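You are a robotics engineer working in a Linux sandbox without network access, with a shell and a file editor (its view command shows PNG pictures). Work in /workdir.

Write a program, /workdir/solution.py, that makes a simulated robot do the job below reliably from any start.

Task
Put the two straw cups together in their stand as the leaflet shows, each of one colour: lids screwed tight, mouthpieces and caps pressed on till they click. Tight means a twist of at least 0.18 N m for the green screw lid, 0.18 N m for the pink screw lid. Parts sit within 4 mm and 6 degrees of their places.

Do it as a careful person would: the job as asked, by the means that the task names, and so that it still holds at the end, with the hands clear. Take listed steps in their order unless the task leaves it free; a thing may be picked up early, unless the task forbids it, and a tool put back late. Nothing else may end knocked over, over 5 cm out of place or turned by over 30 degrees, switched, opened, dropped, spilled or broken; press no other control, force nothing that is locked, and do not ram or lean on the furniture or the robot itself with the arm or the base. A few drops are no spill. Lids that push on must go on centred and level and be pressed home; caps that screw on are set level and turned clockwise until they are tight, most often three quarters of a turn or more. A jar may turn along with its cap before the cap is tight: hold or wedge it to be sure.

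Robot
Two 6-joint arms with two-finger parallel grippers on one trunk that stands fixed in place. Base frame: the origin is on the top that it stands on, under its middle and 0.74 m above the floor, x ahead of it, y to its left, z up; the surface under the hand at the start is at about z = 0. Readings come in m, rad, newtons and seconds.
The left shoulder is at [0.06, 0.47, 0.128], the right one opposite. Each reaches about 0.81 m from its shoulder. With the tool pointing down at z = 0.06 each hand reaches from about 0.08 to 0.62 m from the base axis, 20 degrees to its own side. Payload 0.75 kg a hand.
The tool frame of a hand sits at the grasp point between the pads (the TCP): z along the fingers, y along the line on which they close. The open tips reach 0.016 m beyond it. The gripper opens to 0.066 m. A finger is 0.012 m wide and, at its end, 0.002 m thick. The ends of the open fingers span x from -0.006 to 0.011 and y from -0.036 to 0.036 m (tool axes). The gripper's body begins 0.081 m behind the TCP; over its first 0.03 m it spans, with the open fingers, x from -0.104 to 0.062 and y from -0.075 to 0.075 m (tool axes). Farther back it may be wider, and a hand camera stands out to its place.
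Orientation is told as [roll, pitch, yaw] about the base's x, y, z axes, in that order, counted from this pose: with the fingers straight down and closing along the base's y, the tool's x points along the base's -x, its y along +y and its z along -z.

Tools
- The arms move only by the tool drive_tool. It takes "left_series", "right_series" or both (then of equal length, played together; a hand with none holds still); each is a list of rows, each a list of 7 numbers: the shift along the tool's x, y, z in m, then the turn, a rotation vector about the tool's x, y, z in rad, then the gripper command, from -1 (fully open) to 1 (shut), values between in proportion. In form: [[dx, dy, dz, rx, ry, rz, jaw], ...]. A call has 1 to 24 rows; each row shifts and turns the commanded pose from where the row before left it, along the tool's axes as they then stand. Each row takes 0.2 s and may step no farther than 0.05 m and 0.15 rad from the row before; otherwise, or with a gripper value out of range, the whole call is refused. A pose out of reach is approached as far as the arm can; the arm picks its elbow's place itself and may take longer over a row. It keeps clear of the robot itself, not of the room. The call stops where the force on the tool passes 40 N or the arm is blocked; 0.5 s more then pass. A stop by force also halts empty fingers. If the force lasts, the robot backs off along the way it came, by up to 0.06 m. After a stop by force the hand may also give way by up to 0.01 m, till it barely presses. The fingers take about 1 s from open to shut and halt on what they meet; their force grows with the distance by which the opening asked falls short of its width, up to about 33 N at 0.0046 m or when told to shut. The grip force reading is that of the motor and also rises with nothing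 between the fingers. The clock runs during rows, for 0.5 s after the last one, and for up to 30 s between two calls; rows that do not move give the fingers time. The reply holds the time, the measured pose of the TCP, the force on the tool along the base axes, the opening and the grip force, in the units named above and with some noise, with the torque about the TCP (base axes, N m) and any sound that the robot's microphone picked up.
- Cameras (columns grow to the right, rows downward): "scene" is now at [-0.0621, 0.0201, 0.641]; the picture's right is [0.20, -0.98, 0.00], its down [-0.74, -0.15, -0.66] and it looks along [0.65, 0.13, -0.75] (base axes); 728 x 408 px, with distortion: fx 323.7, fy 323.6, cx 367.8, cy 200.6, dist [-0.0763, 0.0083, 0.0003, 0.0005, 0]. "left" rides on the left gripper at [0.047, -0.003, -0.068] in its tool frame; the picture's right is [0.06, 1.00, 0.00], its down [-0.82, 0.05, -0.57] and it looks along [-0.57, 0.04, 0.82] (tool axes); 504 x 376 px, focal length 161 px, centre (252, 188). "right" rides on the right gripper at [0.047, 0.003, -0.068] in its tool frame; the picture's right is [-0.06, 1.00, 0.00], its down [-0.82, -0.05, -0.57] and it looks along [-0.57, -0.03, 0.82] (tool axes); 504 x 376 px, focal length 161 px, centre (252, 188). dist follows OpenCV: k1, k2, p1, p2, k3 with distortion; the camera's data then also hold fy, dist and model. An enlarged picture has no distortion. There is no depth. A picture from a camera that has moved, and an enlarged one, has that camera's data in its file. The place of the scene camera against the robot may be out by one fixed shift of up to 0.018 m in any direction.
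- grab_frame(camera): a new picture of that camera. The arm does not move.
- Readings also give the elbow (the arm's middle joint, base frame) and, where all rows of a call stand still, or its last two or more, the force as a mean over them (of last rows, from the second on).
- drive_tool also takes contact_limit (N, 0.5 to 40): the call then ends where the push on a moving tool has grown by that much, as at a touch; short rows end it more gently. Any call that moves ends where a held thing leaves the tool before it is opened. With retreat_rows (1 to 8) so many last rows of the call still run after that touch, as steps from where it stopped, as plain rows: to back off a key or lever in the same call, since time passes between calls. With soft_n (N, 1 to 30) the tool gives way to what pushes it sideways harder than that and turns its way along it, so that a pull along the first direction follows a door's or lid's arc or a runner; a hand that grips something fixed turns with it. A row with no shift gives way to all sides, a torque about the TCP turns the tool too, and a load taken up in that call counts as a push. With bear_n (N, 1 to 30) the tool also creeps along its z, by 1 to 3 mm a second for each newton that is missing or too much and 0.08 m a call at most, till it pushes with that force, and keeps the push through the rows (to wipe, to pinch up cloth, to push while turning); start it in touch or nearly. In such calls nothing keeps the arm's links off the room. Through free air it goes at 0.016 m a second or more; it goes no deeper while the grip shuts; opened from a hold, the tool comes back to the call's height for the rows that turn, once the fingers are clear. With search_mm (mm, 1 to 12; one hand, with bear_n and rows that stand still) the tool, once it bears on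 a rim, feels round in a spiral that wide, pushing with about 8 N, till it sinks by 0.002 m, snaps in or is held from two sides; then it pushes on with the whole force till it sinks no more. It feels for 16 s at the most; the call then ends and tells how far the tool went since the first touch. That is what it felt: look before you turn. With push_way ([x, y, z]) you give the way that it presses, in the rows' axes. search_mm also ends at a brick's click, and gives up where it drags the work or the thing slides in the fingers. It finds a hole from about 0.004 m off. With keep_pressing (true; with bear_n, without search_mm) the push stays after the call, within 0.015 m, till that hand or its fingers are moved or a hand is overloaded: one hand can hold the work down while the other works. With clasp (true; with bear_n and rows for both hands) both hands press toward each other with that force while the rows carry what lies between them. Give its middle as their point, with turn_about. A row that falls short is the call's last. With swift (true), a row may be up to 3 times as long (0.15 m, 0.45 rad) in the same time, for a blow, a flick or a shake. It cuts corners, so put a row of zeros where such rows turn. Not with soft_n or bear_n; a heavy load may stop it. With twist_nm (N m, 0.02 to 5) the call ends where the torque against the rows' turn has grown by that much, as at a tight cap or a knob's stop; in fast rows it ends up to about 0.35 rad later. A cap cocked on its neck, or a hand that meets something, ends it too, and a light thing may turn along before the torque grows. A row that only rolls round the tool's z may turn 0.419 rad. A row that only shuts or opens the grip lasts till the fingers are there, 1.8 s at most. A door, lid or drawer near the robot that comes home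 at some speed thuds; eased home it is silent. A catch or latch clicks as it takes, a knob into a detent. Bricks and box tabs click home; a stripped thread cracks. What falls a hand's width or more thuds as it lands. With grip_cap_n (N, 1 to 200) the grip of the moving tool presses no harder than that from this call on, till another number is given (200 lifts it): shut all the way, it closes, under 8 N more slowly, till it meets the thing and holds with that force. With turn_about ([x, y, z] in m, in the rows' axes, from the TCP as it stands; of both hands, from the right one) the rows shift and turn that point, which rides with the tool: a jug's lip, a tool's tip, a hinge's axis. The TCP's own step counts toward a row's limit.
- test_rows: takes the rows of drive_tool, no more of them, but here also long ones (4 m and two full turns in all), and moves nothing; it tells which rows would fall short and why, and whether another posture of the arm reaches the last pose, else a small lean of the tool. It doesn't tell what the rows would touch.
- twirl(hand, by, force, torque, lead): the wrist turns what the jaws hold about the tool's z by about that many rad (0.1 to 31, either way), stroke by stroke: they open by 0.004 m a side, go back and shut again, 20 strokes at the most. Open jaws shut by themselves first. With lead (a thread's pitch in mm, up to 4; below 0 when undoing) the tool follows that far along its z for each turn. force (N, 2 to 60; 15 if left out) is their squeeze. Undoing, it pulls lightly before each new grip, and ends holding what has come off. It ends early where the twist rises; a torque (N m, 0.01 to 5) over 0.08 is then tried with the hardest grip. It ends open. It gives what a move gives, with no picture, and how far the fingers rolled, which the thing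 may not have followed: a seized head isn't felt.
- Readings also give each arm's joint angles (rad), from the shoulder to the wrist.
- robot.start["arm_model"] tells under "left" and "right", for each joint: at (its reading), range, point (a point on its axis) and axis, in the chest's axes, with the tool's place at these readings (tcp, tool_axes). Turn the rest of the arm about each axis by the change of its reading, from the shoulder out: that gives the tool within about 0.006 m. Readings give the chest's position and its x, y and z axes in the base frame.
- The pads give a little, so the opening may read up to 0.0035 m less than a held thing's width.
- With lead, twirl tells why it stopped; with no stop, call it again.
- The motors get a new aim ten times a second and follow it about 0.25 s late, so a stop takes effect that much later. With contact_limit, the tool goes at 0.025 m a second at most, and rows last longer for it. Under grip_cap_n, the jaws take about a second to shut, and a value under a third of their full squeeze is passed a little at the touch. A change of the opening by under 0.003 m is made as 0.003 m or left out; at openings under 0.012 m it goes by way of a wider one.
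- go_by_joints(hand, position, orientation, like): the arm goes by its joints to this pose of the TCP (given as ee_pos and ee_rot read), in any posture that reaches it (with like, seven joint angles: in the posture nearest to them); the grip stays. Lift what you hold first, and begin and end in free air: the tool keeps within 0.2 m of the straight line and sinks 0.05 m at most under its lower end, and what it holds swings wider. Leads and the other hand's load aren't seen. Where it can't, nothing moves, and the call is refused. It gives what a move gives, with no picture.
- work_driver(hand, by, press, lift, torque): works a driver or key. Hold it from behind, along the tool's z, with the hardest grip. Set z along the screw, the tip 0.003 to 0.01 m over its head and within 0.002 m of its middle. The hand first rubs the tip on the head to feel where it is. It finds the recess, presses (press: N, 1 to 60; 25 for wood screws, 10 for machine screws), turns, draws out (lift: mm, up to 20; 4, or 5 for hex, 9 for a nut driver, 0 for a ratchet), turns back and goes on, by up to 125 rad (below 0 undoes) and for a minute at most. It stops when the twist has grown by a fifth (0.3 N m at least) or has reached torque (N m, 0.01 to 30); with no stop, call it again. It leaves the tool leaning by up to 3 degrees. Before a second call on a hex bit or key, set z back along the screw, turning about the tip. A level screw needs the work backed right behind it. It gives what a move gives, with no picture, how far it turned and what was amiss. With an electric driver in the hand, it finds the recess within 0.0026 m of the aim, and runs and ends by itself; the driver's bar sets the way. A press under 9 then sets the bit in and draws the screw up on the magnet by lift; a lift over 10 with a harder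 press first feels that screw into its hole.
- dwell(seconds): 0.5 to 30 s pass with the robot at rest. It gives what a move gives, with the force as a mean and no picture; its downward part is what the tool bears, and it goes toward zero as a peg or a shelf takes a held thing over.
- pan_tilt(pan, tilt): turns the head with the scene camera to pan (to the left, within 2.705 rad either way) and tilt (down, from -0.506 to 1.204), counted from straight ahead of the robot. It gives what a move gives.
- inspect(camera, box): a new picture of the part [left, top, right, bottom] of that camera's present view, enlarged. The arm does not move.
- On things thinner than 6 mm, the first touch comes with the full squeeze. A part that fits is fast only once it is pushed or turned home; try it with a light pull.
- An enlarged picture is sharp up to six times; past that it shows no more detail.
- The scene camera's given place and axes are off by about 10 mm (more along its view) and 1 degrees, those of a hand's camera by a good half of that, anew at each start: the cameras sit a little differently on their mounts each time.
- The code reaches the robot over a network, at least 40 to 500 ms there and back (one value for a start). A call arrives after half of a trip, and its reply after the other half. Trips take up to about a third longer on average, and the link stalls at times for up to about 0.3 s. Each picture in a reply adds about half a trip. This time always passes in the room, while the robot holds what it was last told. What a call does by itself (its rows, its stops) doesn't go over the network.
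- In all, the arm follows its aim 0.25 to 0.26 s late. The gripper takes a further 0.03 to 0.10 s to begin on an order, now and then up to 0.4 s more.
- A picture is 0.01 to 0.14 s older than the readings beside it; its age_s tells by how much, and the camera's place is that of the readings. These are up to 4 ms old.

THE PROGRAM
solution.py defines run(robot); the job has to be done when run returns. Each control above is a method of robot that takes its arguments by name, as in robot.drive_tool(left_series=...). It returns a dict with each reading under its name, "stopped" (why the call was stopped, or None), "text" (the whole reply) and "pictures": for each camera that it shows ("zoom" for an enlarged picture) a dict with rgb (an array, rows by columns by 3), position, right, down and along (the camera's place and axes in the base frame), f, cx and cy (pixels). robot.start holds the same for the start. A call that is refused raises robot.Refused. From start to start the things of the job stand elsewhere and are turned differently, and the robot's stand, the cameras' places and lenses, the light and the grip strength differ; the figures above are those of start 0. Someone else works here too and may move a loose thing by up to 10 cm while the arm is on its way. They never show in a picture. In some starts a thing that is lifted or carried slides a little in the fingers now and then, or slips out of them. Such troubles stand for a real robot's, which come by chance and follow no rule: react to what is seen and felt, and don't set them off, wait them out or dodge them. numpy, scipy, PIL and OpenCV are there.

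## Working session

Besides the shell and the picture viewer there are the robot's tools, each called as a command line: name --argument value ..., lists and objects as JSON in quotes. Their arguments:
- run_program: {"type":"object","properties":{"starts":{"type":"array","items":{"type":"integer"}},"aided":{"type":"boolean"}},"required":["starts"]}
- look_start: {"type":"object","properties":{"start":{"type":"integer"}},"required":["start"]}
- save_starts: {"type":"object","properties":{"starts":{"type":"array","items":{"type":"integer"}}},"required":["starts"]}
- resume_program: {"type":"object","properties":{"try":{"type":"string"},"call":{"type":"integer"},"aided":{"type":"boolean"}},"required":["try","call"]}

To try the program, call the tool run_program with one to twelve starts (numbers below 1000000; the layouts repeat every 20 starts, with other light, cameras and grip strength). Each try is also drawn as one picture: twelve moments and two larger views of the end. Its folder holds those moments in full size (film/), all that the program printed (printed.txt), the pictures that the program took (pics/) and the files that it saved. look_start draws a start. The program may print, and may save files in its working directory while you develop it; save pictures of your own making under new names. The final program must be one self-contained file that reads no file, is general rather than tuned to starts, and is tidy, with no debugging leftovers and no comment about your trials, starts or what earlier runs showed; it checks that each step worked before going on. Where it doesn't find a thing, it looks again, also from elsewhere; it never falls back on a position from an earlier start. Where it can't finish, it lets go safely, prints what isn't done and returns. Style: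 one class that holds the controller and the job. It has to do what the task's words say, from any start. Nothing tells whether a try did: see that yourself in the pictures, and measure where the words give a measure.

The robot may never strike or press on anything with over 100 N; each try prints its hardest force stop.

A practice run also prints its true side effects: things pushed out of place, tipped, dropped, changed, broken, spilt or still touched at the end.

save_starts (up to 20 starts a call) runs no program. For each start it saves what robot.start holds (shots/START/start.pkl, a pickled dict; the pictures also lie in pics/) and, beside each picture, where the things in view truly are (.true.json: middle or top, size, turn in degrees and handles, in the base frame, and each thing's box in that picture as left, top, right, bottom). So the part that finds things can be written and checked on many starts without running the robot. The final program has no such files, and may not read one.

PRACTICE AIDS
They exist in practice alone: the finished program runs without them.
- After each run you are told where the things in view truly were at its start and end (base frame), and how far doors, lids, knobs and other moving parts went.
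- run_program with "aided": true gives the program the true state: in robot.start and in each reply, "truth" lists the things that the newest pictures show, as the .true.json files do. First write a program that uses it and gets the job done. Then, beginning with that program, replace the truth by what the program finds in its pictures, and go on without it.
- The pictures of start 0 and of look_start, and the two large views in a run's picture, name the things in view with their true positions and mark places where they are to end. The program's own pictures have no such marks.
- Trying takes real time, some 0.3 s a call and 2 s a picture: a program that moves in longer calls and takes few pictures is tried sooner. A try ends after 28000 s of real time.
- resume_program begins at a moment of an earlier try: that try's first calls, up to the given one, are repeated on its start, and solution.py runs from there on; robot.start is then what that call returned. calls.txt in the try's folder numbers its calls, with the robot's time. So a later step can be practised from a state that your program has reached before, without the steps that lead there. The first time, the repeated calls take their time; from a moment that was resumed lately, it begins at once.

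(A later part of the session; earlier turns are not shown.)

View /tmp/a.jpg

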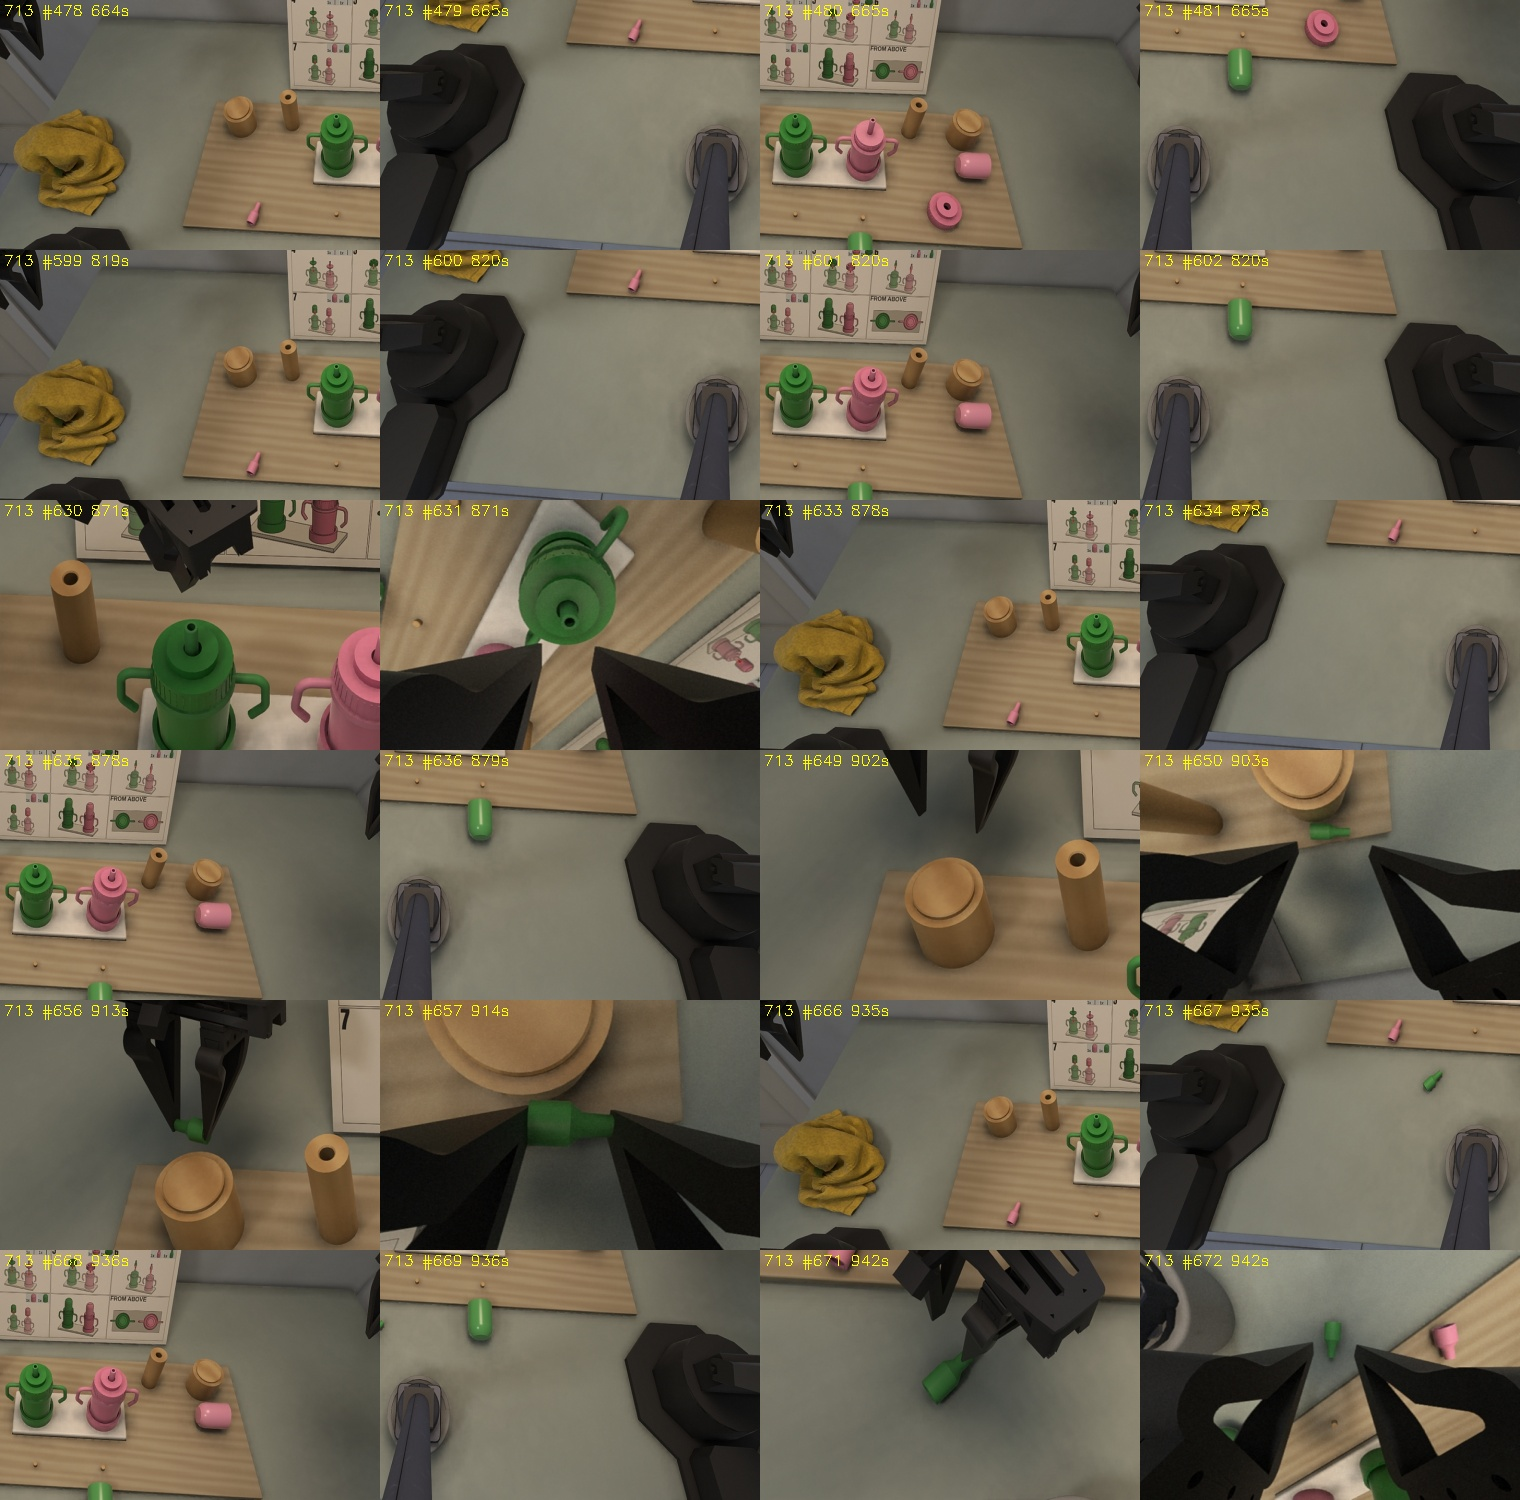

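View /tmp/c.jpg

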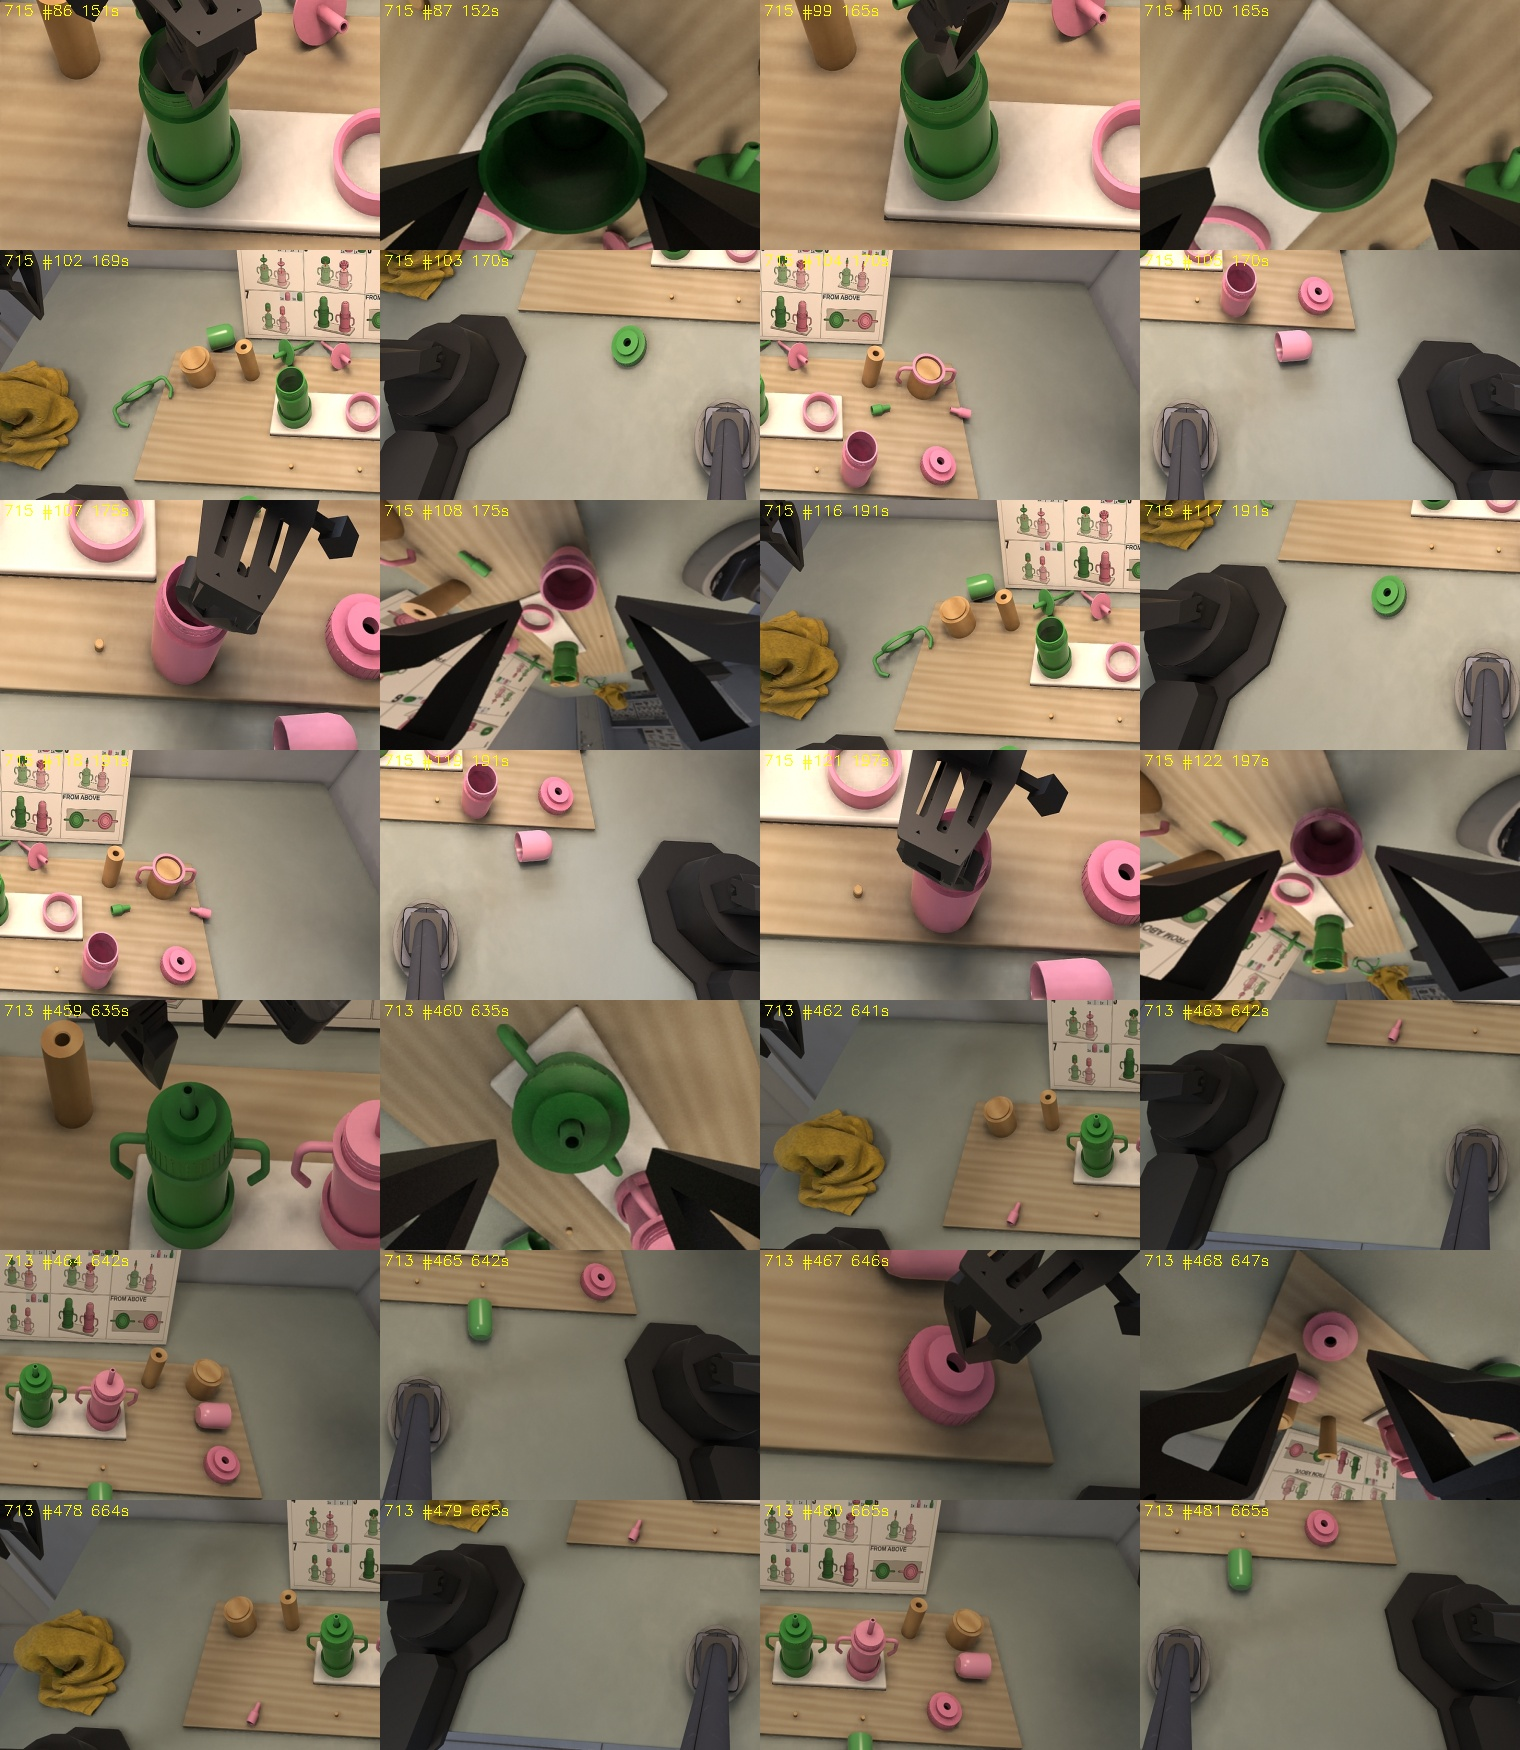

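```bash
cd /workdir/tools; python3 fin.py span /tmp/a.jpg 063_start711:313:366; python3 fin.py span /tmp/c.jpg 063_start710:277:296 063_start718:323:345 ; python3 -c "
import cv2
for f in 'ac': print(cv2.imread('/tmp/%s.jpg'%f).shape)"
```

```text
(1750, 1520, 3)
(750, 1520, 3)
```

View /tmp/a.jpg

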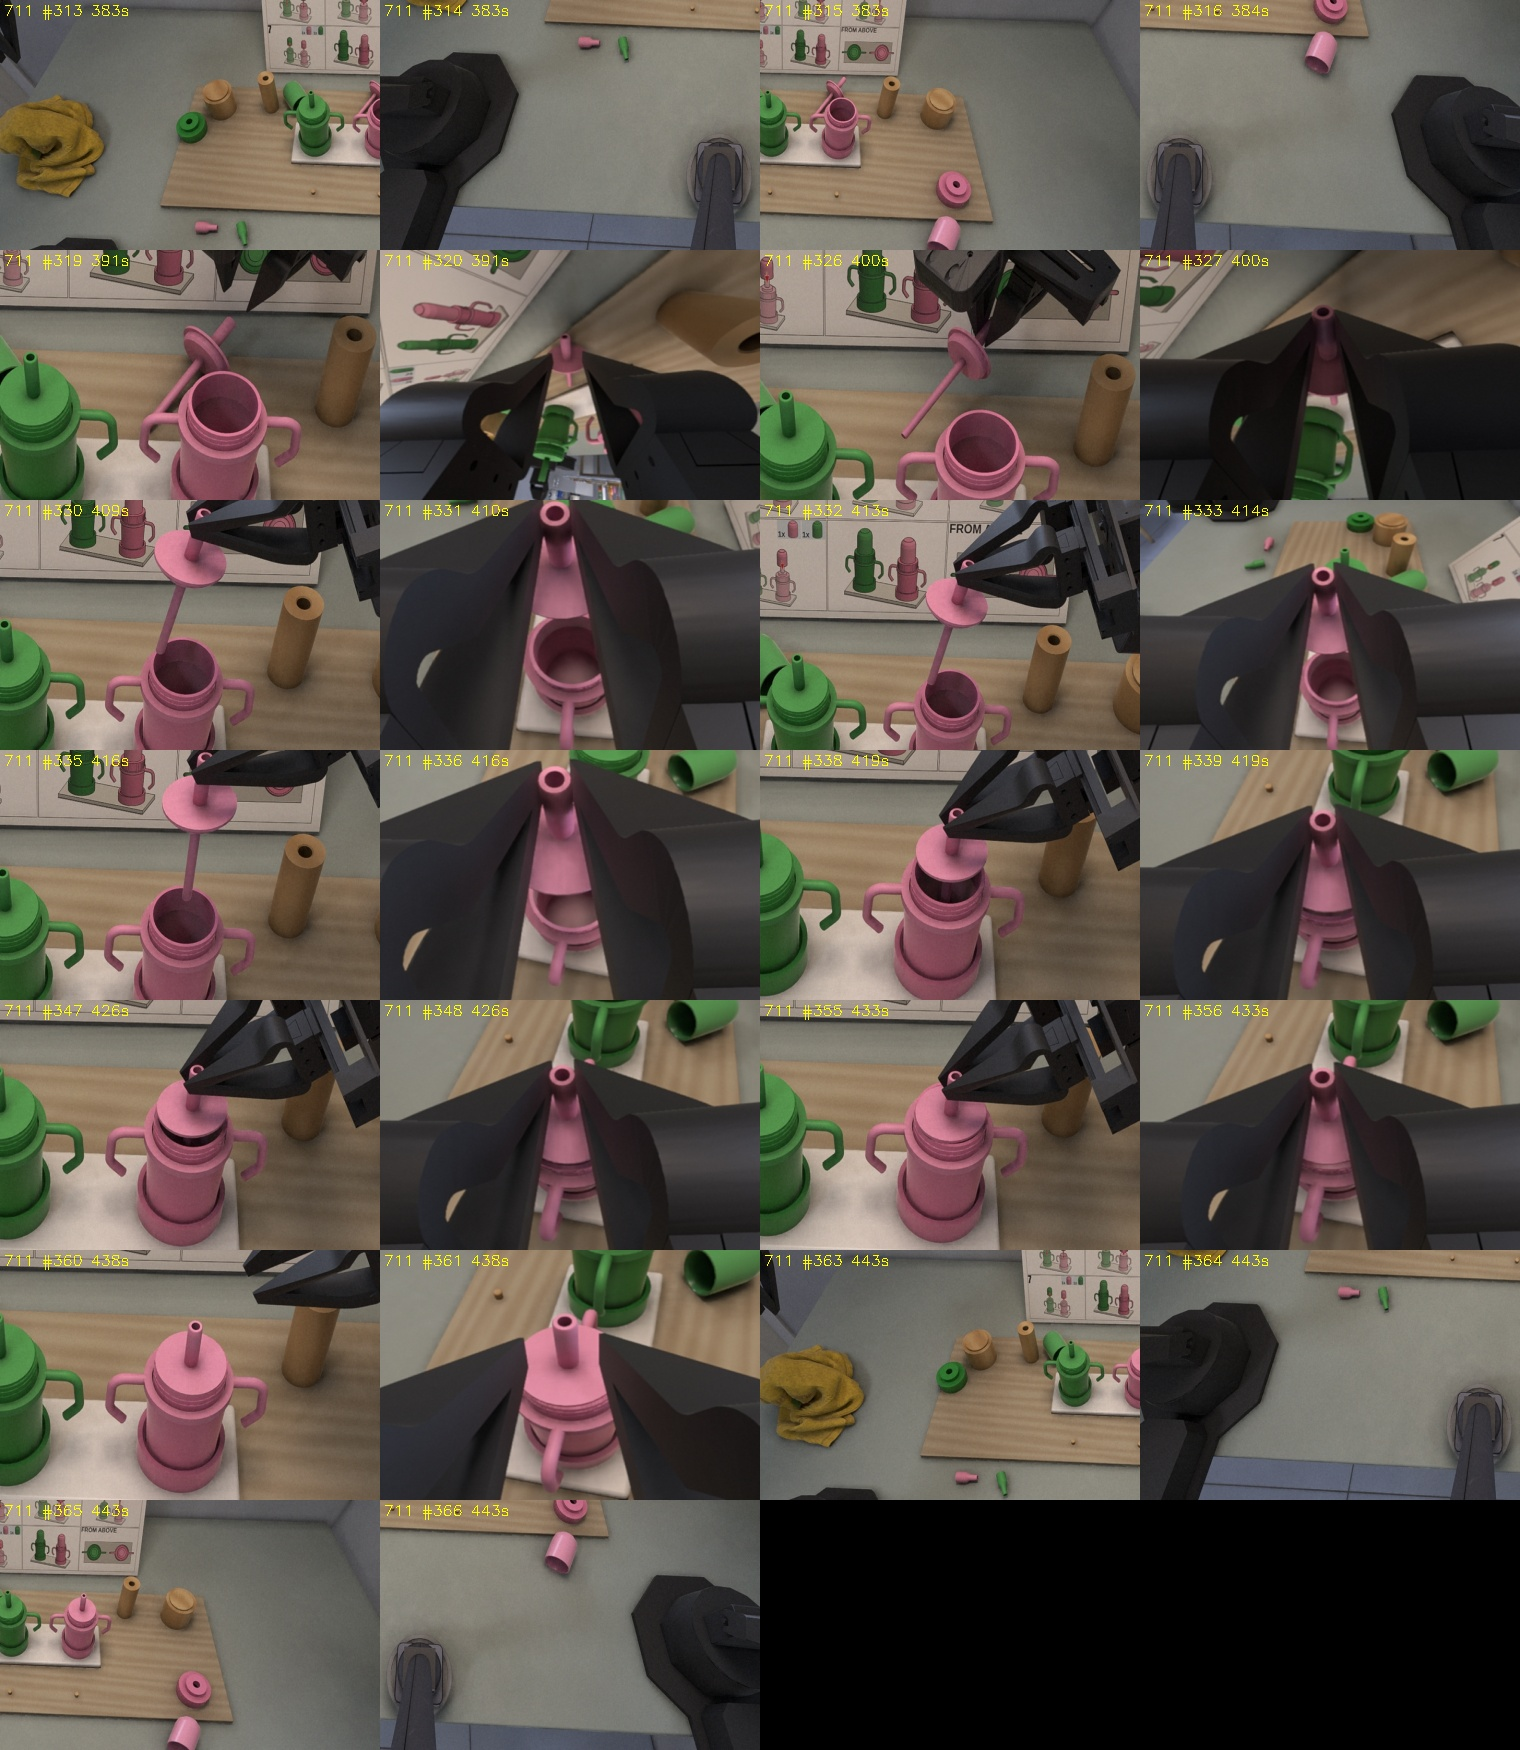

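View /tmp/c.jpg

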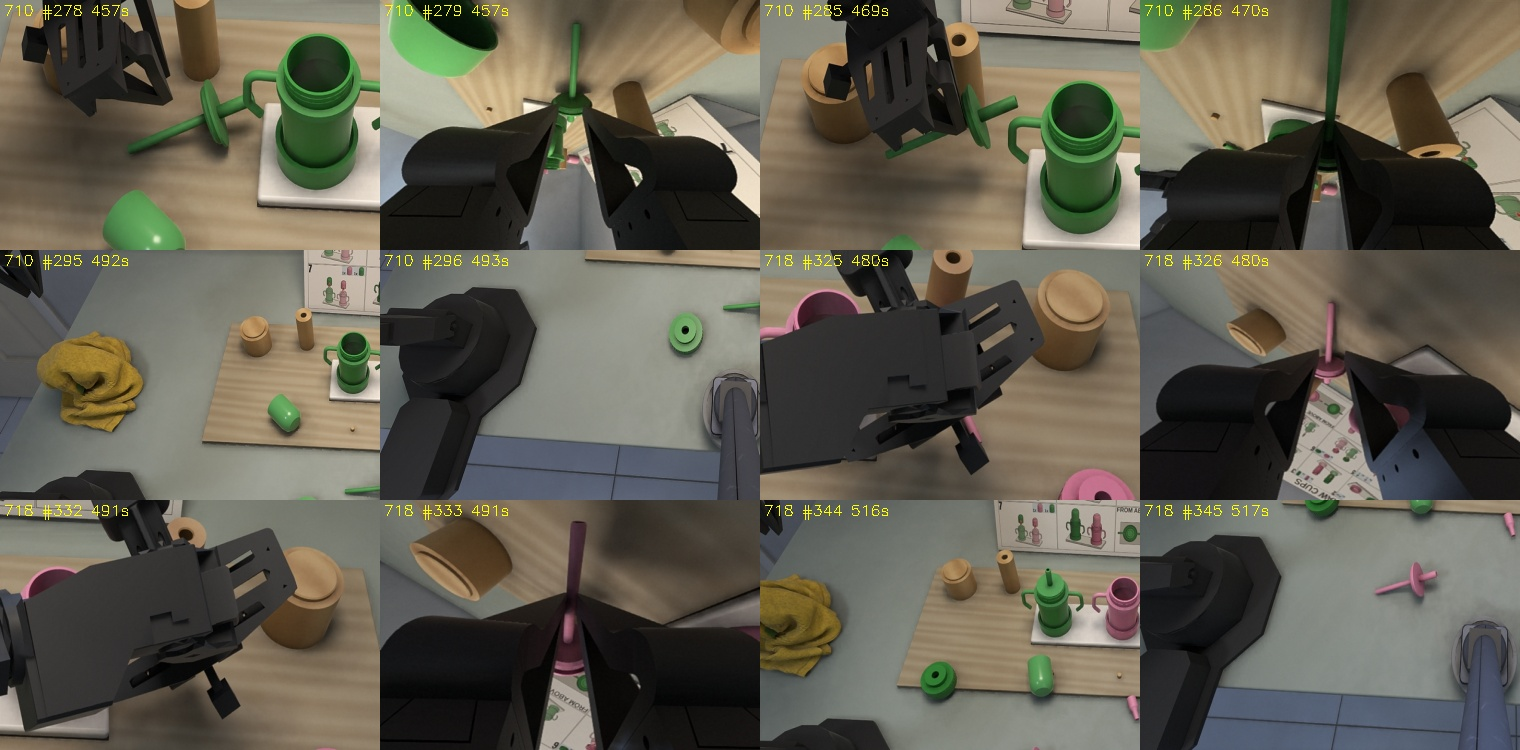

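```bash
cd /workdir
for d in runs/062_* runs/063_*; do cmp -s solution.py $d/solution.py && echo -n "same " || echo -n "DIFF:$d "; done; echo; python3 tools/lint.py; python3 -m py_compile solution.py && echo compiles; grep -nE "truth|open\(|imwrite|pickle" solution.py | head; grep -c '^class ' solution.py; grep -n '^class \|^def run' solution.py; cat runs/062_*/printed.txt runs/063_*/printed.txt
```

```text
same same same same same same same same same same same same same same same same same same same same 
unused def __init__
lift_for unused {'self'}
strain unused {'self'}
[]
compiles
1
1132:class StrawCupJob:
2036:def run(robot):
Setback: the pink screw lid is gone.
Setback: the pink valve straw has turned in the fingers.
Setback: the fingers missed the pink screw lid.
Setback: the green mouthpiece is nowhere to be seen.
Setback: the green mouthpiece isn't where it should be.
Setback: the pink cup has slipped out.
```

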